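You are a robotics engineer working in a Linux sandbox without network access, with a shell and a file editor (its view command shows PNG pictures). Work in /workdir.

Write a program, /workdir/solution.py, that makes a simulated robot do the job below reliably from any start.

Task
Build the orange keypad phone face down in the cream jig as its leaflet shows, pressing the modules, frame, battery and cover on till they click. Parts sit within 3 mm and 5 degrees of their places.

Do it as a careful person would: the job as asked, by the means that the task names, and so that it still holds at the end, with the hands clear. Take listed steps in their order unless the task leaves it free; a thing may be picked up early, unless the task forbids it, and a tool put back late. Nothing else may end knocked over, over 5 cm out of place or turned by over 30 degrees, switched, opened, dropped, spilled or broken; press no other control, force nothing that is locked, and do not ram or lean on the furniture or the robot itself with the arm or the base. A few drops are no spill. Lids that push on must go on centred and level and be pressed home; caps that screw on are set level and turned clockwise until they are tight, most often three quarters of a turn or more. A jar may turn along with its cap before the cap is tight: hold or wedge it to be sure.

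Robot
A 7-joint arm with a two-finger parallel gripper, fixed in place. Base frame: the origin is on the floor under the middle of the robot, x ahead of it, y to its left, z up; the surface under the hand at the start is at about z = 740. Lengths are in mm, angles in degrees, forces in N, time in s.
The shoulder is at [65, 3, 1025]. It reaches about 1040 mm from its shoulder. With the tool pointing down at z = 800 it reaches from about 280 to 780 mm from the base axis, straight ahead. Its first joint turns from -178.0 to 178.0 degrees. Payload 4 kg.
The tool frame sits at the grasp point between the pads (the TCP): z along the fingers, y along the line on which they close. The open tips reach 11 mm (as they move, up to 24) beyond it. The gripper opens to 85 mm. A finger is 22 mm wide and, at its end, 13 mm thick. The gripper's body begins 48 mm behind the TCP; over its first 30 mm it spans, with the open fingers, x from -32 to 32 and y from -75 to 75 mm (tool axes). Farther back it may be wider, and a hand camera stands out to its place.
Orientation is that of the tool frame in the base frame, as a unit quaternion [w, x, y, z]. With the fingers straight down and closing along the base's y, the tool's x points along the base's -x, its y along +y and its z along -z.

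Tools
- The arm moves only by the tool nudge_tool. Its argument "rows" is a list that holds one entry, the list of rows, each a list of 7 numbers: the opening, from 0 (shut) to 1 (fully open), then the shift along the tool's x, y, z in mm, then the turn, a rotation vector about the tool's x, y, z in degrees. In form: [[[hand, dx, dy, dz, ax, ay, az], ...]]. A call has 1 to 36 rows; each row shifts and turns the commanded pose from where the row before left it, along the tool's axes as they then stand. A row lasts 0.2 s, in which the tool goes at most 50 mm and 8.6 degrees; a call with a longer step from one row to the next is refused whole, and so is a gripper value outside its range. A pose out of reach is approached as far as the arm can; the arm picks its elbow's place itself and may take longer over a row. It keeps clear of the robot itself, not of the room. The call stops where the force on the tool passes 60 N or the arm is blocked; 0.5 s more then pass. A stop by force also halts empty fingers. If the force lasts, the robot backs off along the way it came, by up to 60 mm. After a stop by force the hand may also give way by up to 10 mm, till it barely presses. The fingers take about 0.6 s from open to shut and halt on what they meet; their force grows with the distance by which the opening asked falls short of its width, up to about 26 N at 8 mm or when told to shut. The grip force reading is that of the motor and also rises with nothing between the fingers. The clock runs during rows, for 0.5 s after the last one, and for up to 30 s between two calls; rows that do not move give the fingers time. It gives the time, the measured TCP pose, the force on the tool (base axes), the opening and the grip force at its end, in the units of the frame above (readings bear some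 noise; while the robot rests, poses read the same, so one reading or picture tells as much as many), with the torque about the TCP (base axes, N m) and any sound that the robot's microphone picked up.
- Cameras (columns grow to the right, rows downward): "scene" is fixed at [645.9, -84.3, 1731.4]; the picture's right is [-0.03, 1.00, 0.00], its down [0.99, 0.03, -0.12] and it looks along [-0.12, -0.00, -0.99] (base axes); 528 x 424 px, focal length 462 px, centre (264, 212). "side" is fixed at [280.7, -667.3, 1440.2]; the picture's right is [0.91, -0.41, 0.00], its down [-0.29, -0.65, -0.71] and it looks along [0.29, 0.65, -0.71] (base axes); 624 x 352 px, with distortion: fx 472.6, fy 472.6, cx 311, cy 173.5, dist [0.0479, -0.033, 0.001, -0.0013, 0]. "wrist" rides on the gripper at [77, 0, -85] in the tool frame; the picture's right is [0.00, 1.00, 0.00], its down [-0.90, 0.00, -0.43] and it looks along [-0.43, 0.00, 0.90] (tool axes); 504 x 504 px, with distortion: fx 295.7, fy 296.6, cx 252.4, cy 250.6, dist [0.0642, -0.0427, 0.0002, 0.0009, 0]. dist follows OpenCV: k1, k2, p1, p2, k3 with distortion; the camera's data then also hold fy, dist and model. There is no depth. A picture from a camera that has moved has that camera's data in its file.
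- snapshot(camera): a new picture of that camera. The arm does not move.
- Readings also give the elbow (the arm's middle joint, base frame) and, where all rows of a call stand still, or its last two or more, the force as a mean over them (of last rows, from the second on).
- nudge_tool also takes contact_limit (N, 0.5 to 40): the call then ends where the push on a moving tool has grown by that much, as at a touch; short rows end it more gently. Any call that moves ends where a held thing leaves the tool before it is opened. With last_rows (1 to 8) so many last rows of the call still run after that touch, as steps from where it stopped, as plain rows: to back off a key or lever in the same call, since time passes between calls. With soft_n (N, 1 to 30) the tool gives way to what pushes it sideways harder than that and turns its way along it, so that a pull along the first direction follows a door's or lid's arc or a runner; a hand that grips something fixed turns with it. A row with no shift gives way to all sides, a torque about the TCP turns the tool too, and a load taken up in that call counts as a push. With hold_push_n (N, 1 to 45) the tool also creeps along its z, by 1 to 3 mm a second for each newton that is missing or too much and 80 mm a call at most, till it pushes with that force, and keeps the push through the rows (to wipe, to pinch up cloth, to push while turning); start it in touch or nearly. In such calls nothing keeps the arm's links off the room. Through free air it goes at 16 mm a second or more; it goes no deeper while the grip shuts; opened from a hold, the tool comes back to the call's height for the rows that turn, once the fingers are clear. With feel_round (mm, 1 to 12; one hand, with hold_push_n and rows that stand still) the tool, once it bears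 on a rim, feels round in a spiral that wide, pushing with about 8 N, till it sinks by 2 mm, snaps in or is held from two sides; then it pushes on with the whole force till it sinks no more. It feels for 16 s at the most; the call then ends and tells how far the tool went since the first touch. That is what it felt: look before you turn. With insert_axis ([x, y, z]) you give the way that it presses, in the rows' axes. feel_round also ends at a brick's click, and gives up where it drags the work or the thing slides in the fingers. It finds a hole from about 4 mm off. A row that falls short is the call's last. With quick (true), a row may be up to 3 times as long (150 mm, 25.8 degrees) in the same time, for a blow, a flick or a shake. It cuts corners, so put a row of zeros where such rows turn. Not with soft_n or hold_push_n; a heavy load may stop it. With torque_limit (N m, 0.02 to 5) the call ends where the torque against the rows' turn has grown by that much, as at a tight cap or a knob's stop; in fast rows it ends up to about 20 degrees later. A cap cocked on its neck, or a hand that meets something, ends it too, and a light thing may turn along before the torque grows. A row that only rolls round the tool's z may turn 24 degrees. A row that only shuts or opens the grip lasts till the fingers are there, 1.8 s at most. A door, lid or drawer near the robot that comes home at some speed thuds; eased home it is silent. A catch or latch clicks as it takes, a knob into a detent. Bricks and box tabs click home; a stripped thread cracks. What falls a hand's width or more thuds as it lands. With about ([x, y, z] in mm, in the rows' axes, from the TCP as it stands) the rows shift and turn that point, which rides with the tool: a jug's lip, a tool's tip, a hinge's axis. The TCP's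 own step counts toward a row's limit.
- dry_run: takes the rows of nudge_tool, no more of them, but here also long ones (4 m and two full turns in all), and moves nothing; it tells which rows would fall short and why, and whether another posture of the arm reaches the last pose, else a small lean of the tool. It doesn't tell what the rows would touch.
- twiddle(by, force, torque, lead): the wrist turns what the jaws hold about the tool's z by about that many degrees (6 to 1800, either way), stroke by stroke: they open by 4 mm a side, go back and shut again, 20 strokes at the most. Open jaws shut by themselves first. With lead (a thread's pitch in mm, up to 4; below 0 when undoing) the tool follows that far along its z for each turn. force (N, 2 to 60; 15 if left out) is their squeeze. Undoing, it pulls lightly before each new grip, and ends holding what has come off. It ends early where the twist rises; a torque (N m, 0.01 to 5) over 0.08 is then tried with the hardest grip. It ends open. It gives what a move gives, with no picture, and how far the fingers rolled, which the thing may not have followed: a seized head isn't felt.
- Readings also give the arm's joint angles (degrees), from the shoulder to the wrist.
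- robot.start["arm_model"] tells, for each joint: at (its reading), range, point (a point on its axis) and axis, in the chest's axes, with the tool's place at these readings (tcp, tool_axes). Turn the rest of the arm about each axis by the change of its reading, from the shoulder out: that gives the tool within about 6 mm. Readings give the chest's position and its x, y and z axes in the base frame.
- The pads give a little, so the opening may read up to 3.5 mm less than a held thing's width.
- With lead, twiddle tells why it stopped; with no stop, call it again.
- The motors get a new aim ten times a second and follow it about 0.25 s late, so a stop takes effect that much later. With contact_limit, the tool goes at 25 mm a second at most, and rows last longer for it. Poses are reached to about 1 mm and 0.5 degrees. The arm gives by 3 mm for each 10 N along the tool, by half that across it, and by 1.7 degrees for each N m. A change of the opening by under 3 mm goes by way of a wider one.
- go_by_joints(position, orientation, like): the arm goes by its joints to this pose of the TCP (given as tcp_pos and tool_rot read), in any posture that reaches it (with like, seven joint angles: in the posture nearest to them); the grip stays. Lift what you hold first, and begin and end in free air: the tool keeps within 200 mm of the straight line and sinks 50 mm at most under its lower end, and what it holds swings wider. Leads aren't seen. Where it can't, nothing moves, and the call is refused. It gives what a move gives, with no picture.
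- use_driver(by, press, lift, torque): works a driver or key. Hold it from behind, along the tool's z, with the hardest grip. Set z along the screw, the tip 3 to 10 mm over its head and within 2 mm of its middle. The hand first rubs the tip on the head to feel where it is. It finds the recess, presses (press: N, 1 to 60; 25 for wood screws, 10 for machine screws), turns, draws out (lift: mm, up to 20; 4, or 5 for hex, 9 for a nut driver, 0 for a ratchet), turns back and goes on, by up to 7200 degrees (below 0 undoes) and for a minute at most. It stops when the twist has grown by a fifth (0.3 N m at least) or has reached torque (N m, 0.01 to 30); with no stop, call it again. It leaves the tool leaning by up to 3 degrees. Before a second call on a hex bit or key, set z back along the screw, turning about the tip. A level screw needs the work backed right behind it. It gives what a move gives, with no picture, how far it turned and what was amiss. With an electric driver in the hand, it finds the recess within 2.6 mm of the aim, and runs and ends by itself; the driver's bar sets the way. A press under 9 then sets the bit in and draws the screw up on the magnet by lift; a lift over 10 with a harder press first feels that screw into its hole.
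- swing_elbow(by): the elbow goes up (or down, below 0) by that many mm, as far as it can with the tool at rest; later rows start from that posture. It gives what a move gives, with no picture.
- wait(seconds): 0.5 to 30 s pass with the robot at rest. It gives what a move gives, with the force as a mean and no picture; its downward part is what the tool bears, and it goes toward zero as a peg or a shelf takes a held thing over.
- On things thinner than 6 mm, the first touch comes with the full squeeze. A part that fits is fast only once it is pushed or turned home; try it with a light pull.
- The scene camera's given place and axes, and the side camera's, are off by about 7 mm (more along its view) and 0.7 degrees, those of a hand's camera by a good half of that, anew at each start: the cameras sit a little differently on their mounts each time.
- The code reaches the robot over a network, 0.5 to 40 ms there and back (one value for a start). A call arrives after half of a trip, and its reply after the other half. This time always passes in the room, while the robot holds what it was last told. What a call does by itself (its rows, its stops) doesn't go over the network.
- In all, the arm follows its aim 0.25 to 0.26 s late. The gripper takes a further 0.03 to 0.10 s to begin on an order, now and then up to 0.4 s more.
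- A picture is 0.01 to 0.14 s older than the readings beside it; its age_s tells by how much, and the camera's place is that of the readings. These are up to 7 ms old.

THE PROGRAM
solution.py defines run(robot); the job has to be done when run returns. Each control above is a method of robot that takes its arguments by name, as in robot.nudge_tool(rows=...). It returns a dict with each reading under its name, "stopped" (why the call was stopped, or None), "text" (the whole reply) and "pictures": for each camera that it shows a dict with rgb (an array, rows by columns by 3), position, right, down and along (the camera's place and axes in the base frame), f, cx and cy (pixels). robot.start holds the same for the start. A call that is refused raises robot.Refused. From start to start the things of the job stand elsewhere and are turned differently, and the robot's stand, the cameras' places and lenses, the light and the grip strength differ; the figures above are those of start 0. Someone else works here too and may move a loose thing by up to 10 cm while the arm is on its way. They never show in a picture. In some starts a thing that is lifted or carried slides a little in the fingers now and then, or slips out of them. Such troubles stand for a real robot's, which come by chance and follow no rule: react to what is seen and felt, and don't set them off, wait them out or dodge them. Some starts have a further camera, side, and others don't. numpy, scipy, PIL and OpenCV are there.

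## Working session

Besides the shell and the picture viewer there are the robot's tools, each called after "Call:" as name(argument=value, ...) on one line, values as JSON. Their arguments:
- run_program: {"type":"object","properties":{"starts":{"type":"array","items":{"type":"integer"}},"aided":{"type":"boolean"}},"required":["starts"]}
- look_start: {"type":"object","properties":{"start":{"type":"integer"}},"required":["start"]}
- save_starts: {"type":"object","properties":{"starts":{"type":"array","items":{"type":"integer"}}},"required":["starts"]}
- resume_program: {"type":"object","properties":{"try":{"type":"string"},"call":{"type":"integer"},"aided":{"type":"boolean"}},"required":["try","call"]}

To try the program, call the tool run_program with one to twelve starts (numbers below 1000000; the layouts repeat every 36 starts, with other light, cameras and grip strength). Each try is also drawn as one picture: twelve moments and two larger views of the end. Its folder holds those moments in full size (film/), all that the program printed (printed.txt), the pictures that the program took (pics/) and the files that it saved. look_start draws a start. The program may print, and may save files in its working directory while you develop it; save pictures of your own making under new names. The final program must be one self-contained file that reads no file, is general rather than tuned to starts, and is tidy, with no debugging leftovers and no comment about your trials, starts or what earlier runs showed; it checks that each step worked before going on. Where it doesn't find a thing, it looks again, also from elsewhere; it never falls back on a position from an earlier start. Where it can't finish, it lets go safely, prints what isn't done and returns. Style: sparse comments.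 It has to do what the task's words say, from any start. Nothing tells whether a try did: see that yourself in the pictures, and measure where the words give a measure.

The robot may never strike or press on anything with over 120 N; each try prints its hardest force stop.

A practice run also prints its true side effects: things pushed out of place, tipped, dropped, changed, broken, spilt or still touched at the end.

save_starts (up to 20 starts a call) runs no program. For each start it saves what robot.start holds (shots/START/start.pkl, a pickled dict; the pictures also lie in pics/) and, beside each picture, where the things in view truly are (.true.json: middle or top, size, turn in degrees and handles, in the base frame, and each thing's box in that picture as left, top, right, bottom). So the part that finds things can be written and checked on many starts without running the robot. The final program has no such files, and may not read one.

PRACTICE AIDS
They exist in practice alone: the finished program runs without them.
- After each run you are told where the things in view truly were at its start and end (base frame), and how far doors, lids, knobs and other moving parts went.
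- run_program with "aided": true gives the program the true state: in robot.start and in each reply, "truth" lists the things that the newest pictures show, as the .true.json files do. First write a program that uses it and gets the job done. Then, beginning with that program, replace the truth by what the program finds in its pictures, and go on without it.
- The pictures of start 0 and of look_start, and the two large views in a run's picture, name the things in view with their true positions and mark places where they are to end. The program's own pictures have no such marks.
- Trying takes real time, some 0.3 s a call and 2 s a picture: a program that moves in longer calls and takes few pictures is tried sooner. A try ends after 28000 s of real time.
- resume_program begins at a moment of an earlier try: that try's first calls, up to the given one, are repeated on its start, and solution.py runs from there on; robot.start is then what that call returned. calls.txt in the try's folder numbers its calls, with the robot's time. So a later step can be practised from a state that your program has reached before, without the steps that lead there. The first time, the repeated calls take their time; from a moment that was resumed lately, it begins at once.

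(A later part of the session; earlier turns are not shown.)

Call:
run_program(starts=[55,56,57,58,59,60,61,62,63,64,65,66], aided=true)

```text
start 55: the program ran to its end; ended at 1203 s after 732 calls; force stops 0; side effects: none; picture: runs/025_start55/film.png
truly, at the start (base frame, mm): front housing middle [580.0, 234.0, 757.0], turned -102.0 degrees; rubber keypad middle [593.0, -159.0, 755.0], turned -85.0 degrees; display module middle [595.0, -239.0, 754.0], turned -92.0 degrees; earpiece middle [728.0, -140.0, 754.0], turned -83.0 degrees; main board middle [562.0, 146.0, 754.0], turned -104.0 degrees; round loudspeaker middle [668.0, -157.0, 755.0], turned -88.0 degrees; camera block middle [759.0, -195.0, 756.0], turned -82.0 degrees; torch lamp middle [761.0, -247.0, 756.0], turned -88.0 degrees; buzzer motor middle [778.0, -139.0, 755.0], turned -93.0 degrees; middle frame middle [773.0, 213.0, 759.0], turned -175.0 degrees; block battery middle [680.0, -237.0, 757.0], turned -84.0 degrees; battery cover middle [719.0, 113.0, 754.0], turned -102.0 degrees; module board middle [689.0, -196.0, 746.0], turned -88.0 degrees
truly, at the end (base frame, mm): front housing middle [615.0, -16.0, 753.0], turned -90.0 degrees; rubber keypad middle [583.0, -16.0, 751.0], turned -90.0 degrees; display module middle [637.0, -16.0, 752.0], turned -90.0 degrees; earpiece middle [669.0, -16.0, 752.0], turned -90.0 degrees; main board middle [615.0, -16.0, 756.0], turned -90.0 degrees; round loudspeaker middle [642.0, -16.0, 759.0], turned -91.0 degrees; camera block middle [665.0, -5.0, 760.0], turned -90.0 degrees; torch lamp middle [665.0, -26.0, 760.0], turned -91.0 degrees; buzzer motor middle [562.0, -16.0, 759.0], turned -90.0 degrees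; middle frame middle [615.0, -16.0, 760.0], turned -90.0 degrees; block battery middle [597.0, -16.0, 763.0], turned -90.0 degrees; battery cover middle [615.0, -16.0, 767.0], turned -90.0 degrees; shell board middle [649.0, 174.0, 746.0], turned -102.0 degrees; module board middle [689.0, -197.0, 746.0], turned -88.0 degrees; power bank sleeve middle [735.0, 347.0, 781.0], turned -85.0 degrees; keypad phone leaflet middle [987.0, -70.0, 873.0], turned -86.0 degrees
the frame has slid in the fingers
The phone is built.

start 56: the program ran to its end; ended at 1014 s after 637 calls; force stops 0; side effects: none; picture: runs/025_start56/film.png
truly, at the start (base frame, mm): front housing middle [515.0, 155.0, 757.0], turned -90.0 degrees; rubber keypad middle [488.0, -206.0, 755.0], turned -94.0 degrees; display module middle [478.0, -285.0, 754.0], turned -101.0 degrees; earpiece middle [624.0, -207.0, 754.0], turned -92.0 degrees; main board middle [515.0, 65.0, 754.0], turned -92.0 degrees; round loudspeaker middle [562.0, -215.0, 755.0], turned -97.0 degrees; camera block middle [647.0, -265.0, 756.0], turned -91.0 degrees; torch lamp middle [641.0, -317.0, 756.0], turned -97.0 degrees; buzzer motor middle [673.0, -213.0, 755.0], turned -102.0 degrees; middle frame middle [497.0, -27.0, 756.0], turned -136.0 degrees; block battery middle [563.0, -295.0, 757.0], turned -93.0 degrees; battery cover middle [675.0, 65.0, 754.0], turned -90.0 degrees; shell board middle [595.0, 110.0, 746.0], turned -90.0 degrees; module board middle [577.0, -257.0, 746.0], turned -97.0 degrees
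truly, at the end (base frame, mm): front housing middle [565.0, -65.0, 753.0], turned -90.0 degrees; rubber keypad middle [533.0, -65.0, 751.0], turned -90.0 degrees; display module middle [587.0, -65.0, 752.0], turned -90.0 degrees; earpiece middle [619.0, -65.0, 752.0], turned -90.0 degrees; main board middle [564.0, -65.0, 756.0], turned -90.0 degrees; round loudspeaker middle [591.0, -66.0, 759.0], turned -91.0 degrees; camera block middle [614.0, -55.0, 760.0], turned -90.0 degrees; torch lamp middle [614.0, -76.0, 760.0], turned -91.0 degrees; buzzer motor middle [511.0, -65.0, 759.0], turned -90.0 degrees; middle frame middle [565.0, -65.0, 760.0], turned -91.0 degrees; block battery middle [547.0, -65.0, 763.0], turned -91.0 degrees; battery cover middle [565.0, -65.0, 767.0], turned -91.0 degrees; shell board middle [595.0, 110.0, 746.0], turned -90.0 degrees; module board middle [577.0, -257.0, 746.0], turned -97.0 degrees; keypad phone leaflet middle [910.0, -27.0, 873.0], turned -77.0 degrees; power bank sleeve middle [685.0, 295.0, 781.0], turned -87.0 degrees
The phone is built.

start 57: the program ran to its end; ended at 1063 s after 664 calls; force stops 0; side effects: none; picture: runs/025_start57/film.png
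truly, at the start (base frame, mm): front housing middle [557.0, 165.0, 757.0], turned -90.0 degrees; rubber keypad middle [547.0, -229.0, 755.0], turned -83.0 degrees; display module middle [552.0, -309.0, 754.0], turned -90.0 degrees; earpiece middle [681.0, -205.0, 754.0], turned -81.0 degrees; main board middle [557.0, 75.0, 754.0], turned -92.0 degrees; round loudspeaker middle [622.0, -224.0, 755.0], turned -86.0 degrees; camera block middle [714.0, -258.0, 756.0], turned -80.0 degrees; torch lamp middle [717.0, -310.0, 756.0], turned -86.0 degrees; buzzer motor middle [730.0, -202.0, 755.0], turned -91.0 degrees; middle frame middle [632.0, -21.0, 755.0], turned 4.0 degrees; block battery middle [637.0, -303.0, 757.0], turned -82.0 degrees; battery cover middle [717.0, 76.0, 754.0], turned -90.0 degrees; module board middle [644.0, -263.0, 746.0], turned -86.0 degrees
truly, at the end (base frame, mm): front housing middle [615.0, -65.0, 753.0], turned -90.0 degrees; rubber keypad middle [583.0, -65.0, 751.0], turned -90.0 degrees; display module middle [637.0, -65.0, 752.0], turned -90.0 degrees; earpiece middle [669.0, -65.0, 752.0], turned -89.0 degrees; main board middle [615.0, -65.0, 756.0], turned -90.0 degrees; round loudspeaker middle [642.0, -65.0, 759.0], turned -90.0 degrees; camera block middle [665.0, -54.0, 760.0], turned -90.0 degrees; torch lamp middle [665.0, -75.0, 760.0], turned -90.0 degrees; buzzer motor middle [562.0, -65.0, 759.0], turned -90.0 degrees; middle frame middle [615.0, -65.0, 760.0], turned -90.0 degrees; block battery middle [597.0, -65.0, 763.0], turned -90.0 degrees; battery cover middle [615.0, -65.0, 767.0], turned -90.0 degrees; shell board middle [637.0, 120.0, 746.0], turned -90.0 degrees; module board middle [644.0,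 -263.0, 746.0], turned -86.0 degrees; power bank sleeve middle [735.0, 295.0, 781.0], turned -87.0 degrees; keypad phone leaflet middle [988.0, -36.0, 873.0], turned -78.0 degrees
The phone is built.

start 58: the program ran to its end; ended at 1061 s after 667 calls; force stops 0; side effects: none; picture: runs/025_start58/film.png
truly, at the start (base frame, mm): front housing middle [519.0, 185.0, 757.0], turned -86.0 degrees; rubber keypad middle [477.0, -195.0, 755.0], turned -90.0 degrees; display module middle [473.0, -275.0, 754.0], turned -97.0 degrees; earpiece middle [613.0, -188.0, 754.0], turned -88.0 degrees; main board middle [525.0, 96.0, 754.0], turned -88.0 degrees; round loudspeaker middle [552.0, -200.0, 755.0], turned -93.0 degrees; camera block middle [640.0, -245.0, 756.0], turned -87.0 degrees; torch lamp middle [637.0, -297.0, 756.0], turned -93.0 degrees; buzzer motor middle [663.0, -191.0, 755.0], turned -98.0 degrees; middle frame middle [654.0, -56.0, 755.0], turned 131.0 degrees; block battery middle [558.0, -280.0, 757.0], turned -89.0 degrees; battery cover middle [684.0, 106.0, 754.0], turned -86.0 degrees; module board middle [570.0, -241.0, 746.0], turned -93.0 degrees; shell board middle [602.0, 146.0, 746.0], turned -86.0 degrees
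truly, at the end (base frame, mm): front housing middle [565.0, -65.0, 753.0], turned -90.0 degrees; rubber keypad middle [533.0, -64.0, 751.0], turned -90.0 degrees; display module middle [586.0, -65.0, 752.0], turned -90.0 degrees; main board middle [564.0, -64.0, 756.0], turned -90.0 degrees; round loudspeaker middle [591.0, -64.0, 759.0], turned -91.0 degrees; camera block middle [614.0, -53.0, 760.0], turned -90.0 degrees; torch lamp middle [614.0, -74.0, 760.0], turned -89.0 degrees; middle frame middle [565.0, -65.0, 760.0], turned -90.0 degrees; block battery middle [547.0, -65.0, 763.0], turned -90.0 degrees; battery cover middle [565.0, -65.0, 767.0], turned -90.0 degrees; module board middle [570.0, -241.0, 746.0], turned -93.0 degrees; shell board middle [602.0, 146.0, 746.0], turned -86.0 degrees; push button middle [505.0, 305.0, 757.0], turned -90.0 degrees; power bank sleeve middle [685.0, 299.0, 781.0], turned -89.0 degrees; keypad phone leaflet middle [946.0, -13.0, 873.0], turned -98.0 degrees; port bung middle [471.0, 339.0, 757.0], turned -87.0 degrees
the arm stopped: stopped in row 3: the held thing left the tool; the commanded pose is now the measured one
the buzzer is not home yet
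the arm stopped: stopped in row 18: the held thing left the tool; the commanded pose is now the measured one
The phone is built.

start 59: the program ran to its end; ended at 788 s after 481 calls; force stops 0; side effects: none; picture: runs/025_start59/film.png
truly, at the start (base frame, mm): front housing middle [544.0, 293.0, 757.0], turned -90.0 degrees; rubber keypad middle [514.0, -127.0, 755.0], turned -86.0 degrees; display module middle [515.0, -207.0, 754.0], turned -93.0 degrees; earpiece middle [649.0, -110.0, 754.0], turned -84.0 degrees; main board middle [543.0, 203.0, 754.0], turned -92.0 degrees; round loudspeaker middle [589.0, -126.0, 755.0], turned -89.0 degrees; camera block middle [679.0, -165.0, 756.0], turned -83.0 degrees; torch lamp middle [680.0, -217.0, 756.0], turned -89.0 degrees; buzzer motor middle [699.0, -110.0, 755.0], turned -94.0 degrees; middle frame middle [707.0, 47.0, 752.0], turned 36.0 degrees; block battery middle [600.0, -206.0, 757.0], turned -85.0 degrees; battery cover middle [703.0, 202.0, 754.0], turned -90.0 degrees; module board middle [609.0, -166.0, 746.0], turned -89.0 degrees; shell board middle [624.0, 248.0, 746.0], turned -90.0 degrees; keypad phone leaflet middle [949.0, 62.0, 873.0], turned -89.0 degrees; push button middle [555.0, 405.0, 757.0], turned -90.0 degrees
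truly, at the end (base frame, mm): front housing middle [615.0, 35.0, 753.0], turned -90.0 degrees; rubber keypad middle [583.0, 36.0, 751.0], turned -90.0 degrees; display module middle [637.0, 35.0, 752.0], turned -90.0 degrees; earpiece middle [649.0, -110.0, 754.0], turned -84.0 degrees; main board middle [544.0, 203.0, 754.0], turned -92.0 degrees; round loudspeaker middle [589.0, -126.0, 755.0], turned -89.0 degrees; camera block middle [679.0, -165.0, 756.0], turned -83.0 degrees; torch lamp middle [680.0, -217.0, 756.0], turned -89.0 degrees; buzzer motor middle [699.0, -110.0, 755.0], turned -94.0 degrees; middle frame middle [702.0, 293.0, 756.0], turned -90.0 degrees; block battery middle [600.0, -206.0, 757.0], turned -85.0 degrees; battery cover middle [704.0, 202.0, 754.0], turned -90.0 degrees; module board middle [609.0, -166.0, 746.0], turned -89.0 degrees; shell board middle [624.0, 248.0, 746.0], turned -90.0 degrees; keypad phone leaflet middle [949.0, 62.0, 873.0], turned -89.0 degrees; power bank sleeve middle [735.0, 396.0, 781.0], turned -88.0 degrees
the arm stopped: stopped in row 16: the held thing left the tool; the commanded pose is now the measured one
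the display is not home yet
the display slipped out
the grip on the display missed
the grip on the display missed
the display is not home yet
the grip on the display missed
the grip on the display missed
Stopped: the display could not be fitted. Not fitted: display, earpiece, board, speaker, buzzer, camera, lamp, frame, battery, cover.

start 60: the program ran to its end; ended at 742 s after 447 calls; force stops 0; side effects: none; picture: runs/025_start60/film.png
truly, at the start (base frame, mm): front housing middle [577.0, 237.0, 757.0], turned -92.0 degrees; rubber keypad middle [576.0, -117.0, 755.0], turned -86.0 degrees; display module middle [577.0, -197.0, 754.0], turned -93.0 degrees; earpiece middle [710.0, -99.0, 754.0], turned -84.0 degrees; main board middle [573.0, 147.0, 754.0], turned -94.0 degrees; round loudspeaker middle [651.0, -115.0, 755.0], turned -89.0 degrees; camera block middle [741.0, -153.0, 756.0], turned -83.0 degrees; torch lamp middle [743.0, -205.0, 756.0], turned -89.0 degrees; buzzer motor middle [760.0, -98.0, 755.0], turned -94.0 degrees; middle frame middle [723.0, 23.0, 753.0], turned 90.0 degrees; block battery middle [662.0, -195.0, 757.0], turned -85.0 degrees; battery cover middle [733.0, 140.0, 754.0], turned -92.0 degrees; module board middle [671.0, -155.0, 746.0], turned -89.0 degrees
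truly, at the end (base frame, mm): front housing middle [615.0, -15.0, 753.0], turned -90.0 degrees; rubber keypad middle [582.0, -15.0, 751.0], turned -90.0 degrees; display module middle [637.0, -15.0, 752.0], turned -90.0 degrees; earpiece middle [710.0, -99.0, 754.0], turned -84.0 degrees; main board middle [573.0, 147.0, 754.0], turned -94.0 degrees; round loudspeaker middle [651.0, -115.0, 755.0], turned -89.0 degrees; camera block middle [741.0, -153.0, 756.0], turned -83.0 degrees; torch lamp middle [743.0, -205.0, 756.0], turned -89.0 degrees; buzzer motor middle [760.0, -98.0, 755.0], turned -94.0 degrees; middle frame middle [735.0, 232.0, 756.0], turned -92.0 degrees; block battery middle [662.0, -195.0, 757.0], turned -85.0 degrees; battery cover middle [733.0, 140.0, 754.0], turned -92.0 degrees; module board middle [671.0, -155.0, 746.0], turned -89.0 degrees; shell board middle [655.0, 189.0, 746.0], turned -92.0 degrees; keypad phone leaflet middle [983.0, -2.0, 873.0], turned -95.0 degrees; power bank sleeve middle [735.0, 345.0, 781.0], turned -87.0 degrees
the display is not home yet
the grip on the display missed
the grip on the display missed
the grip on the display missed
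the grip on the display missed
the display is not home yet
the grip on the display missed
the grip on the display missed
the grip on the display missed
Stopped: the display could not be fitted. Not fitted: display, earpiece, board, speaker, buzzer, camera, lamp, frame, battery, cover.

start 61: the program ran to its end; ended at 1257 s after 819 calls; force stops 0; side effects: none; picture: runs/025_start61/film.png
truly, at the start (base frame, mm): front housing middle [528.0, 276.0, 757.0], turned -92.0 degrees; rubber keypad middle [469.0, -113.0, 755.0], turned -85.0 degrees; display module middle [472.0, -193.0, 754.0], turned -92.0 degrees; earpiece middle [603.0, -93.0, 754.0], turned -83.0 degrees; main board middle [525.0, 186.0, 754.0], turned -94.0 degrees; round loudspeaker middle [544.0, -110.0, 755.0], turned -88.0 degrees; camera block middle [635.0, -147.0, 756.0], turned -82.0 degrees; torch lamp middle [637.0, -199.0, 756.0], turned -88.0 degrees; buzzer motor middle [653.0, -91.0, 755.0], turned -93.0 degrees; middle frame middle [697.0, 77.0, 751.0], turned 98.0 degrees; block battery middle [557.0, -190.0, 757.0], turned -84.0 degrees; battery cover middle [685.0, 180.0, 754.0], turned -92.0 degrees; push button middle [505.0, 405.0, 757.0], turned -90.0 degrees; port bung middle [471.0, 439.0, 757.0], turned -87.0 degrees; shell board middle [606.0, 228.0, 746.0], turned -92.0 degrees; charge display middle [539.0, 443.0, 757.0], turned -94.0 degrees
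truly, at the end (base frame, mm): front housing middle [565.0, 35.0, 753.0], turned -90.0 degrees; rubber keypad middle [533.0, 35.0, 751.0], turned -91.0 degrees; display module middle [587.0, 34.0, 752.0], turned -90.0 degrees; earpiece middle [619.0, 34.0, 752.0], turned -90.0 degrees; main board middle [565.0, 34.0, 756.0], turned -90.0 degrees; round loudspeaker middle [591.0, 34.0, 759.0], turned -90.0 degrees; camera block middle [615.0, 45.0, 760.0], turned -90.0 degrees; torch lamp middle [615.0, 24.0, 760.0], turned -90.0 degrees; buzzer motor middle [512.0, 34.0, 759.0], turned -90.0 degrees; middle frame middle [565.0, 35.0, 760.0], turned -90.0 degrees; block battery middle [547.0, 35.0, 763.0], turned -90.0 degrees; battery cover middle [565.0, 35.0, 767.0], turned -90.0 degrees; module board middle [566.0, -149.0, 746.0], turned -88.0 degrees; shell board middle [606.0, 228.0, 746.0], turned -92.0 degrees; push button middle [505.0, 405.0, 757.0], turned -90.0 degrees; keypad phone leaflet middle [919.0, 104.0, 873.0], turned -88.0 degrees
The phone is built.

start 62: the program ran to its end; ended at 1775 s after 1069 calls; force stops 0; side effects: none; picture: runs/025_start62/film.png
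truly, at the start (base frame, mm): front housing middle [615.0, 255.0, 757.0], turned -90.0 degrees; rubber keypad middle [557.0, -99.0, 755.0], turned -88.0 degrees; display module middle [556.0, -179.0, 754.0], turned -95.0 degrees; earpiece middle [693.0, -86.0, 754.0], turned -86.0 degrees; main board middle [617.0, 164.0, 754.0], turned -93.0 degrees; round loudspeaker middle [632.0, -100.0, 755.0], turned -91.0 degrees; camera block middle [722.0, -141.0, 756.0], turned -85.0 degrees; torch lamp middle [721.0, -193.0, 756.0], turned -91.0 degrees; buzzer motor middle [743.0, -86.0, 755.0], turned -96.0 degrees; middle frame middle [532.0, 116.0, 753.0], turned -83.0 degrees; block battery middle [641.0, -180.0, 757.0], turned -87.0 degrees; battery cover middle [775.0, 165.0, 754.0], turned -90.0 degrees
truly, at the end (base frame, mm): front housing middle [665.0, 34.0, 753.0], turned -90.0 degrees; rubber keypad middle [633.0, 34.0, 751.0], turned -90.0 degrees; display module middle [687.0, 34.0, 752.0], turned -90.0 degrees; earpiece middle [719.0, 34.0, 752.0], turned -90.0 degrees; main board middle [665.0, 34.0, 756.0], turned -90.0 degrees; round loudspeaker middle [692.0, 34.0, 759.0], turned -91.0 degrees; camera block middle [715.0, 45.0, 760.0], turned -90.0 degrees; torch lamp middle [715.0, 24.0, 760.0], turned -91.0 degrees; buzzer motor middle [612.0, 34.0, 759.0], turned -90.0 degrees; middle frame middle [665.0, 34.0, 760.0], turned -90.0 degrees; block battery middle [647.0, 35.0, 763.0], turned -90.0 degrees; battery cover middle [665.0, 34.0, 767.0], turned -90.0 degrees; module board middle [652.0, -140.0, 746.0], turned -91.0 degrees; shell board middle [695.0, 210.0, 746.0], turned -90.0 degrees; keypad phone leaflet middle [1009.0, 55.0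, 873.0], turned -94.0 degrees; push button middle [605.0, 405.0, 757.0], turned -90.0 degrees
the arm stopped: stopped in row 16: the held thing left the tool; the commanded pose is now the measured one
The phone is built.

start 63: the program ran to its end; ended at 1123 s after 692 calls; force stops 0; side effects: none; picture: runs/025_start63/film.png
truly, at the start (base frame, mm): front housing middle [515.0, 188.0, 757.0], turned -85.0 degrees; rubber keypad middle [470.0, -178.0, 755.0], turned -81.0 degrees; display module middle [478.0, -258.0, 754.0], turned -88.0 degrees; earpiece middle [603.0, -150.0, 754.0], turned -79.0 degrees; main board middle [522.0, 98.0, 754.0], turned -87.0 degrees; round loudspeaker middle [545.0, -170.0, 755.0], turned -84.0 degrees; camera block middle [638.0, -201.0, 756.0], turned -78.0 degrees; torch lamp middle [643.0, -253.0, 756.0], turned -84.0 degrees; buzzer motor middle [653.0, -145.0, 755.0], turned -89.0 degrees; middle frame middle [737.0, 218.0, 754.0], turned -172.0 degrees; block battery middle [563.0, -249.0, 757.0], turned -80.0 degrees; battery cover middle [682.0, 112.0, 754.0], turned -85.0 degrees; shell board middle [598.0, 150.0, 746.0], turned -85.0 degrees; module board middle [568.0, -208.0, 746.0], turned -84.0 degrees
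truly, at the end (base frame, mm): front housing middle [565.0, -15.0, 753.0], turned -90.0 degrees; rubber keypad middle [533.0, -16.0, 751.0], turned -90.0 degrees; display module middle [587.0, -15.0, 752.0], turned -90.0 degrees; earpiece middle [619.0, -15.0, 752.0], turned -90.0 degrees; main board middle [565.0, -15.0, 756.0], turned -89.0 degrees; round loudspeaker middle [591.0, -15.0, 759.0], turned -90.0 degrees; camera block middle [615.0, -4.0, 760.0], turned -89.0 degrees; torch lamp middle [615.0, -25.0, 760.0], turned -90.0 degrees; buzzer motor middle [512.0, -16.0, 759.0], turned -89.0 degrees; middle frame middle [565.0, -15.0, 760.0], turned -89.0 degrees; block battery middle [547.0, -15.0, 763.0], turned -89.0 degrees; battery cover middle [565.0, -15.0, 767.0], turned -89.0 degrees; shell board middle [598.0, 150.0, 746.0], turned -85.0 degrees; module board middle [568.0, -208.0, 746.0], turned -84.0 degrees; keypad phone leaflet middle [938.0, -33.0, 873.0], turned -89.0 degrees; power bank sleeve middle [688.0, 359.0, 781.0], turned -76.0 degrees
the frame is out of reach this way
the frame is out of reach this way
the frame is out of reach this way
The phone is built.

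start 64: the program ran to its end; ended at 688 s after 417 calls; force stops 0; side effects: none; picture: runs/025_start64/film.png
truly, at the start (base frame, mm): front housing middle [596.0, 207.0, 757.0], turned -84.0 degrees; rubber keypad middle [560.0, -171.0, 755.0], turned -83.0 degrees; display module middle [565.0, -251.0, 754.0], turned -90.0 degrees; earpiece middle [694.0, -148.0, 754.0], turned -81.0 degrees; main board middle [606.0, 118.0, 754.0], turned -86.0 degrees; round loudspeaker middle [635.0, -166.0, 755.0], turned -86.0 degrees; camera block middle [727.0, -201.0, 756.0], turned -80.0 degrees; torch lamp middle [730.0, -253.0, 756.0], turned -86.0 degrees; buzzer motor middle [743.0, -145.0, 755.0], turned -91.0 degrees; middle frame middle [813.0, -47.0, 747.0], turned -170.0 degrees; block battery middle [650.0, -246.0, 757.0], turned -82.0 degrees; battery cover middle [765.0, 134.0, 754.0], turned -84.0 degrees; shell board middle [680.0, 171.0, 746.0], turned -84.0 degrees; push button middle [605.0, 355.0, 757.0], turned -90.0 degrees; port bung middle [571.0, 389.0, 757.0], turned -87.0 degrees; charge display middle [639.0, 393.0, 757.0], turned -94.0 degrees
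truly, at the end (base frame, mm): front housing middle [665.0, -15.0, 753.0], turned -90.0 degrees; rubber keypad middle [633.0, -15.0, 751.0], turned -90.0 degrees; display module middle [575.0, -250.0, 753.0], turned -87.0 degrees; earpiece middle [700.0, -156.0, 749.0], turned -60.0 degrees; main board middle [605.0, 118.0, 754.0], turned -86.0 degrees; round loudspeaker middle [634.0, -179.0, 755.0], turned -83.0 degrees; camera block middle [727.0, -213.0, 756.0], turned -78.0 degrees; torch lamp middle [732.0, -267.0, 756.0], turned -87.0 degrees; buzzer motor middle [741.0, -159.0, 755.0], turned -89.0 degrees; middle frame middle [757.0, 224.0, 755.0], turned -84.0 degrees; block battery middle [651.0, -266.0, 757.0], turned -84.0 degrees; battery cover middle [764.0, 134.0, 754.0], turned -84.0 degrees; module board middle [657.0, -221.0, 746.0], turned -84.0 degrees; shell board middle [680.0, 171.0, 746.0], turned -84.0 degrees
the arm stopped: stopped in row 13: the held thing left the tool; the commanded pose is now the measured one
the display is out of reach this way
the display is out of reach this way
the arm stopped: stopped in row 5: the force on the tool changed by as much as was asked; the commanded pose now lies on the row's line, as far along as the tool got
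the grip on the display missed
the grip on the display missed
the arm stopped: stopped in row 4: the force on the tool changed by as much as was asked; the commanded pose now lies on the row's line, as far along as the tool got
the arm stopped: stopped in row 4: the force on the tool changed by as much as was asked; the commanded pose now lies on the row's line, as far along as the tool got
the grip on the display missed
the display is out of reach this way
Stopped: the display could not be fitted. Not fitted: display, earpiece, board, speaker, buzzer, camera, lamp, frame, battery, cover.

start 65: the program ran to its end; ended at 1084 s after 699 calls; force stops 0; side effects: none; picture: runs/025_start65/film.png
truly, at the start (base frame, mm): front housing middle [551.0, 304.0, 757.0], turned -86.0 degrees; rubber keypad middle [571.0, -30.0, 755.0], turned -90.0 degrees; display module middle [566.0, -110.0, 754.0], turned -97.0 degrees; earpiece middle [706.0, -22.0, 754.0], turned -88.0 degrees; main board middle [557.0, 214.0, 754.0], turned -88.0 degrees; round loudspeaker middle [646.0, -34.0, 755.0], turned -93.0 degrees; camera block middle [733.0, -79.0, 756.0], turned -87.0 degrees; torch lamp middle [730.0, -131.0, 756.0], turned -93.0 degrees; buzzer motor middle [756.0, -25.0, 755.0], turned -98.0 degrees; middle frame middle [705.0, 343.0, 756.0], turned -98.0 degrees; block battery middle [651.0, -114.0, 757.0], turned -89.0 degrees; battery cover middle [716.0, 225.0, 754.0], turned -86.0 degrees; module board middle [663.0, -75.0, 746.0], turned -93.0 degrees
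truly, at the end (base frame, mm): front housing middle [615.0, 84.0, 753.0], turned -90.0 degrees; rubber keypad middle [583.0, 84.0, 751.0], turned -90.0 degrees; display module middle [637.0, 84.0, 752.0], turned -90.0 degrees; earpiece middle [669.0, 85.0, 752.0], turned -90.0 degrees; main board middle [615.0, 84.0, 756.0], turned -90.0 degrees; round loudspeaker middle [642.0, 84.0, 759.0], turned -91.0 degrees; camera block middle [665.0, 95.0, 760.0], turned -90.0 degrees; torch lamp middle [665.0, 74.0, 760.0], turned -90.0 degrees; buzzer motor middle [562.0, 84.0, 759.0], turned -90.0 degrees; middle frame middle [615.0, 84.0, 760.0], turned -90.0 degrees; block battery middle [597.0, 84.0, 763.0], turned -90.0 degrees; battery cover middle [615.0, 84.0, 767.0], turned -91.0 degrees; module board middle [663.0, -75.0, 746.0], turned -93.0 degrees; shell board middle [633.0, 264.0, 746.0], turned -86.0 degrees; keypad phone leaflet middle [947.0, 16.0, 873.0], turned -86.0 degrees; push button middle [555.0, 455.0, 757.0], turned -90.0 degrees
The phone is built.

start 66: the program ran to its end; ended at 1014 s after 634 calls; force stops 0; side effects: none; picture: runs/025_start66/film.png
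truly, at the start (base frame, mm): front housing middle [551.0, 158.0, 757.0], turned -90.0 degrees; rubber keypad middle [468.0, -189.0, 755.0], turned -82.0 degrees; display module middle [476.0, -268.0, 754.0], turned -89.0 degrees; earpiece middle [602.0, -162.0, 754.0], turned -80.0 degrees; main board middle [551.0, 68.0, 754.0], turned -92.0 degrees; round loudspeaker middle [543.0, -182.0, 755.0], turned -85.0 degrees; camera block middle [636.0, -214.0, 756.0], turned -79.0 degrees; torch lamp middle [641.0, -265.0, 756.0], turned -85.0 degrees; buzzer motor middle [651.0, -157.0, 755.0], turned -90.0 degrees; middle frame middle [532.0, -70.0, 757.0], turned -83.0 degrees; block battery middle [560.0, -261.0, 757.0], turned -81.0 degrees; battery cover middle [711.0, 68.0, 754.0], turned -90.0 degrees; shell board middle [631.0, 113.0, 746.0], turned -90.0 degrees; module board middle [567.0, -220.0, 746.0], turned -85.0 degrees; push button middle [505.0, 305.0, 757.0], turned -90.0 degrees; port bung middle [471.0, 339.0, 757.0], turned -87.0 degrees
truly, at the end (base frame, mm): front housing middle [565.0, -65.0, 753.0], turned -90.0 degrees; rubber keypad middle [533.0, -65.0, 751.0], turned -90.0 degrees; display module middle [587.0, -65.0, 752.0], turned -90.0 degrees; earpiece middle [618.0, -65.0, 752.0], turned -90.0 degrees; main board middle [564.0, -65.0, 756.0], turned -90.0 degrees; round loudspeaker middle [591.0, -65.0, 759.0], turned -91.0 degrees; camera block middle [614.0, -54.0, 760.0], turned -90.0 degrees; torch lamp middle [614.0, -75.0, 760.0], turned -90.0 degrees; buzzer motor middle [511.0, -65.0, 759.0], turned -89.0 degrees; middle frame middle [565.0, -65.0, 761.0], turned -90.0 degrees; block battery middle [547.0, -65.0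, 764.0], turned -90.0 degrees; battery cover middle [564.0, -65.0, 768.0], turned -90.0 degrees; module board middle [567.0, -220.0, 746.0], turned -85.0 degrees; shell board middle [631.0, 113.0, 746.0], turned -90.0 degrees; push button middle [505.0, 305.0, 757.0], turned -90.0 degrees; power bank sleeve middle [685.0, 295.0, 781.0], turned -87.0 degrees
the buzzer is not home yet
The phone is built.
```

```bash
cd /workdir && ls && wc -l src/*.py && cat src/a_head.py src/d_arm.py src/e_parts.py
```

```text
P1.pkl
ba.py
base.py
data
det.py
dev.py
ed.py
frames.pk
geo.py
kin.py
mk.py
off.py
orth.py
ov.py
p
pics
runs
sec.py
shots
show.py
solution.py
src
st.py
start0
stats.py
t.py
t1.py
t2.pk
t2.py
t3.py
t4.py
t5.py
tab.py
tune.py
under.pk
v
x1.py
x2.py
x3.py
x4.py
x5.py
x6.py
   58 src/a_head.py
  132 src/b_shapes.py
  149 src/c_view.py
  170 src/c_w_search.py
  153 src/d_arm.py
   65 src/e_parts.py
  215 src/f_job.py
  304 src/g_build.py
   19 src/z_dev.py
 1265 total
"""Assembles the keypad phone in its jig, guided by the wrist camera and by touch.

Lengths are in mm and angles in degrees. A pose is a 4 x 4 matrix. A part's own frame has its
origin under its middle, y towards the phone's top end and z up.
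"""
import functools
import itertools
import math

import cv2
import numpy as np
from scipy import fft
from scipy.spatial.transform import Rotation


# ---------------------------------------------------------------- geometry

def pose(x=0.0, y=0.0, z=0.0, rx=0.0, ry=0.0, rz=0.0):
    T = np.eye(4)
    T[:3, :3] = Rotation.from_rotvec([rx, ry, rz], degrees=True).as_matrix()
    T[:3, 3] = x, y, z
    return T


def inv(T):
    return np.linalg.inv(T)


def apply(T, points):
    return np.asarray(points) @ T[:3, :3].T + T[:3, 3]


def turn_of(T):
    return Rotation.from_matrix(T[:3, :3]).as_rotvec(degrees=True)


def yaw_of(T):
    return math.degrees(math.atan2(T[1, 0] - T[0, 1], T[0, 0] + T[1, 1]))


def tilt_of(T):
    return math.degrees(math.acos(np.clip(T[2, 2], -1, 1)))


def wrap(angle, period=360):
    return (angle + period / 2) % period - period / 2


def shifted(T, dx=0.0, dy=0.0, dz=0.0):
    return pose(dx, dy, dz) @ T


def raised(T, z):
    return shifted(T, dz=max(0.0, z - T[2, 3]))


def gap(A, B):
    return float(np.linalg.norm(A[:2, 3] - B[:2, 3]))


# ---------------------------------------------------------------- the arm

DOWNWARD = pose(rx=180)
STILL = (0, 0, 0, 0, 0, 0)
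JIGGLE = [(0, 0, -0.3, 0, 0, 0), (0, 0, 0.3, 0, 0, 0)]
SHOULDER, ARM_LENGTH, WRIST_LENGTH = np.array([60, 0, 1025]), 720, 310


class Mishap(Exception):
    """A step went wrong and may be tried again."""


class Unfinished(Exception):
    """The job cannot go on."""


def heading_of(tool):
    return yaw_of(tool @ DOWNWARD)


def azimuth(point):
    return math.degrees(math.atan2(point[1] - SHOULDER[1], point[0] - SHOULDER[0]))


def overreach(tool):
    return max(0.0, np.linalg.norm(apply(tool, (0, 0, -WRIST_LENGTH)) - SHOULDER) - ARM_LENGTH)


def strain(tool):
    return overreach(tool) + max(0.0, abs(heading_of(tool) - azimuth(tool[:3, 3])) - 125) / 4


def vantage(point, height, heading, ahead, aside=0.0):
    """A tool pose that has the camera over a point, leaning towards the robot where reach demands it."""
    tool = pose(*point, rz=heading) @ pose(ahead, aside, height) @ DOWNWARD @ pose(*-CAMERA[:3, 3])
    pivot = pose(*point, rz=azimuth(point))
    for _ in range(25):
        if overreach(tool):
            tool = pivot @ pose(ry=-1) @ inv(pivot) @ tool
    return tool


def between(A, B, share):
    """A tool pose on the way from A to B. The wrist turns the way round that its range allows."""
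    ends = np.array([[*T[:3, 3], *turn_of(T @ DOWNWARD @ pose(rz=-heading_of(T))), heading_of(T)] for T in (A, B)])
    *leaning, heading = ends[0] + share * (ends[1] - ends[0])
    return pose(*leaning) @ pose(rz=heading) @ DOWNWARD


def hand_for(opening):
    return float(np.interp(opening, [0, 12.5, 24.9, 38.2, 51.2, 64.7, 85.4], [0, 0.15, 0.3, 0.45, 0.6, 0.75, 1]))


class Arm:
    """Keeps track of the commanded pose (aim), which the rows add to, beside the measured one."""

    def __init__(self, robot):
        self.robot, self.hand, self.snaps = robot, 1.0, 0
        self.read(robot.start)
        self.aim = self.pose.copy()

    def read(self, reply):
        w, x, y, z = reply["tool_rot"]
        self.pose = pose(*reply["tcp_pos"])
        self.pose[:3, :3] = Rotation.from_quat([x, y, z, w]).as_matrix()
        self.reply, self.opening, self.stopped = reply, reply["width"], reply.get("stopped")
        self.force = np.array(reply.get("mean force", reply["wrist_force"]))
        heard = reply.get("text", "").partition("heard:")[2].split("\n")[0]
        self.snaps += "snap" in heard or "click" in heard
        note_reply(self, reply)  #D

    def face_forward(self):
        """Takes up a plain posture, with the camera on the far side of the hand."""
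        self.read(self.robot.go_by_joints(position=[450, 40, 990], orientation=[0, 1, 0, 0], like=[5, 15, 0, 85, 0, 80, -5]))
        self.aim = self.pose.copy()

    def nudge(self, steps, **options):
        for first in range(0, len(steps), 36):
            rows = [[self.hand, *map(float, step)] for step in steps[first:first + 36]]
            self.read(self.robot.nudge_tool(rows=[rows], **options))
            for row in rows:
                self.aim = self.aim @ pose(*row[1:])
            astray = np.linalg.norm(self.aim[:3, 3] - self.pose[:3, 3]) > 5
            if self.stopped or astray or "hold_push_n" in options:
                self.aim = self.pose.copy()
            if self.stopped or astray:
                return

    def steps(self, start, target, pace=35):
        """Rows along a straight line that start and end gently."""
        turn = 2 * np.linalg.norm(turn_of(inv(start) @ between(start, target, 0.5)))
        length = max(np.linalg.norm(target[:3, 3] - start[:3, 3]), 4.6 * turn, 1e-6)
        steps, done, stride, here = [], 0.0, 2.0, start
        while done < length - 1e-9:
            stride = min(pace, 2.5 * stride, 0.5 * (length - done) + 0.4, length - done)
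            done += stride
            there = between(start, target, done / length)
            step, here = inv(here) @ there, there
            steps.append((*step[:3, 3], *turn_of(step)))
        return steps

    def move(self, *targets, pace=35, **options):
        starts = (self.aim, *targets)
        self.nudge([s for a, b in zip(starts, targets) for s in self.steps(a, b, pace)], **options)
        if self.stopped:
            raise Mishap(f"the arm stopped: {self.stopped}")

    def withdraw(self, distance):
        """Backs away along the fingers, slowly at first."""
        self.move(self.aim @ pose(z=-4), soft_n=30, pace=2)
        self.move(self.aim @ pose(z=4 - distance), pace=8)

    def settle(self, target, tolerance, tries=40):
        """Small moves land a little differently each time: repeat them till one lands close enough."""
        def near(k):
            return np.linalg.norm(apply(inv(target), self.pose[:3, 3]) / tolerance) < 1 + (1.2 * k / tries) ** 3

        for k in range(tries):
            if near(k):
                self.nudge([STILL], soft_n=30)
                if near(k):
                    return
            self.aim[:3, 3] += (self.pose[:3, 3] - self.aim[:3, 3]) / min(k + 2, 6)
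            if k < 2:
                self.aim[:3, :3] = between(self.aim, self.pose, 0.7)[:3, :3]
            self.nudge(self.steps(self.aim, target) + JIGGLE)
            if self.stopped:
                raise Mishap(f"the arm stopped: {self.stopped}")

    def set_opening(self, *openings):
        """Goes through the openings one by one, so that the pads meet and leave a part slowly."""
        self.hand = hand_for(openings[-1])
        rows = [[hand_for(opening), *STILL] for opening in openings for _ in range(2)]
        self.read(self.robot.nudge_tool(rows=[rows], soft_n=30))

    def push(self, force, calls=3, **options):
        """Creeps along the fingers till they push with that force."""
        for _ in range(calls):
            self.nudge([STILL] * 6, hold_push_n=force, **options)
            if -self.force @ self.pose[:3, 2] > 0.7 * force:
                return True
        return False

    def ease(self):
        self.nudge([STILL] * 10, hold_push_n=1)
        self.move(self.aim @ pose(z=-0.5), soft_n=30)

    @property
    def tips(self):
        """Height of the fingertips."""
        return self.pose[2, 3] + self.pose[2, 2] * tip_reach(self.opening)


# ---------------------------------------------------------------- how each part is handled

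TRAY_HEIGHT, JIG_HEIGHT, NEST_HEIGHT, LEDGE_HEIGHT = 5, 8, 12, 5.7
FINGER = [(x, y) for x in (-11, -5, 0, 5, 11) for y in (0, 6, 12.5)] + [(-6, 18.5), (0, 18.5), (6, 18.5)]


class Grip:
    """The pads close across a width, with their tips at x, y, z of the part."""

    def __init__(self, turn, x, y, z, width, lean, final=False):
        self.tool = pose(x, y, z, rz=90 + turn) @ pose(ry=-lean) @ pose(z=tip_reach(width)) @ DOWNWARD
        self.width, self.final = width, final
        self.label = (turn, x, y, z, width, lean, final)  #D


class Part:
    """
    seat: its place in the phone. tips: the fingertips' height on it; the pads begin 2 mm above them.
    hover: the height over its seat at which it is still free. rim: the height over its seat at which the fingertips
    meet the phone. spot: a flat place to press on. spare: the part whose vacated nest serves for a change of grip.
    """

    def __init__(self, seat, tips, hover, rim, turn=0, offset=(0, 0), snaps=False, spot=None, spare=None):
        self.seat, self.tips, self.hover, self.rim = pose(*seat), tips, hover, rim
        self.turn, self.offset, self.snaps, self.spot, self.spare = turn, offset, snaps, spot, spare


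PARTS = {
    "housing": Part((0, 0, 0), 0.6, 5.5, 0.0),
    "keypad": Part((0, -31.8, 0), 2.3, 4.5, 4.3, spot=(0, 0, 6.1)),
    "display": Part((0, 22.1, 2), 0.6, 4.0, 2.4, spot=(0, 0, 4.1)),
    "earpiece": Part((0, 54, 2), 0.8, 5.0, 4.3, turn=90, spot=(0, 0, 4.2), spare="keypad"),
    "board": Part((0, 0, 6.8), -1.2, 5.0, -2.3, spot=(0, -7, 1.8)),
    "speaker": Part((0, 26.6, 7.9), 2.2, 3.5, 1.6, snaps=True, spot=(0, 0, 6.8), spare="keypad"),
    "buzzer": Part((0, -53.1, 7.8), 0.7, 3.5, 1.6, snaps=True, spot=(0, 0, 5.1), spare="keypad"),
    "camera": Part((-10.5, 50.1, 7.8), 1.9, 3.5, 1.6, offset=(0, 2), snaps=True, spot=(0, 0, 8.1), spare="keypad"),
    "lamp": Part((10.5, 50.1, 7.8), 2.8, 3.5, 1.6, turn=-55, offset=(3.3, 2.3), snaps=True, spot=(0, 0, 8.3), spare="keypad"),
    "frame": Part((0, 0, 5), 6.0, 7.0, 0.0, snaps=True, spot=(0, 25, 12.2), spare="housing"),
    "battery": Part((0, -18.2, 10.5), 5.4, 8.0, 6.7, snaps=True, spot=(0, 0, 9.1)),
    "cover": Part((0, 0, 17.9), 0.8, 4.5, 0.0, snaps=True, spot=(0, 0, 3.8), spare="housing"),
}
# The frame's nest, as seen from the other nests of its tray.
FRAME_NEST = {"housing": pose(0, 160), "board": pose(rz=2) @ pose(-90, 160), "cover": pose(-90, 0)}


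def grips_for(name, on_nest, upturned):
    """All the ways to take a part, as (cost, grip). With a final grip it can go straight to its seat."""
    part, shape = PARTS[name], SHAPES[name]
    ways = [(0, part.turn, *part.offset, shape.h if part.turn == 90 else shape.w, True)]
    if shape.long:
        ways += [(abs(y) / 20 + turn / 180, turn, 0, y, shape.w, not turn and name in ("frame", "cover"))
                 for y in (-38, -20, 0, 20, 38) for turn in (0, 180)]
    else:
        ways += [(1, turn, 0, 0, shape.h if turn % 180 and shape.period else shape.w, False)
                 for turn in range(-180, 180, 90 if shape.period else 30)]
    if name == "frame" and not upturned:
        ways += [(3, turn, 0, -55.2, 17.5, False) for turn in (-90, 90)]
        ways += [(5, turn, x, -10, 7.5, False) for x in (-24.2, 24.2) for turn in (0, 180)]
    for cost, turn, x, y, width, final in ways:
        floor = LEDGE_HEIGHT if name == "frame" and width < shape.w else -9 if on_nest else 0
        for lean in (0, -4, 4, -8, 8, -12, 12):
            tips = max(part.tips, floor + 0.3 + 0.2 * abs(lean))
            yield cost + abs(lean) / 3, Grip(turn, x, y, tips, width, lean, final and not lean and tips == part.tips)
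```

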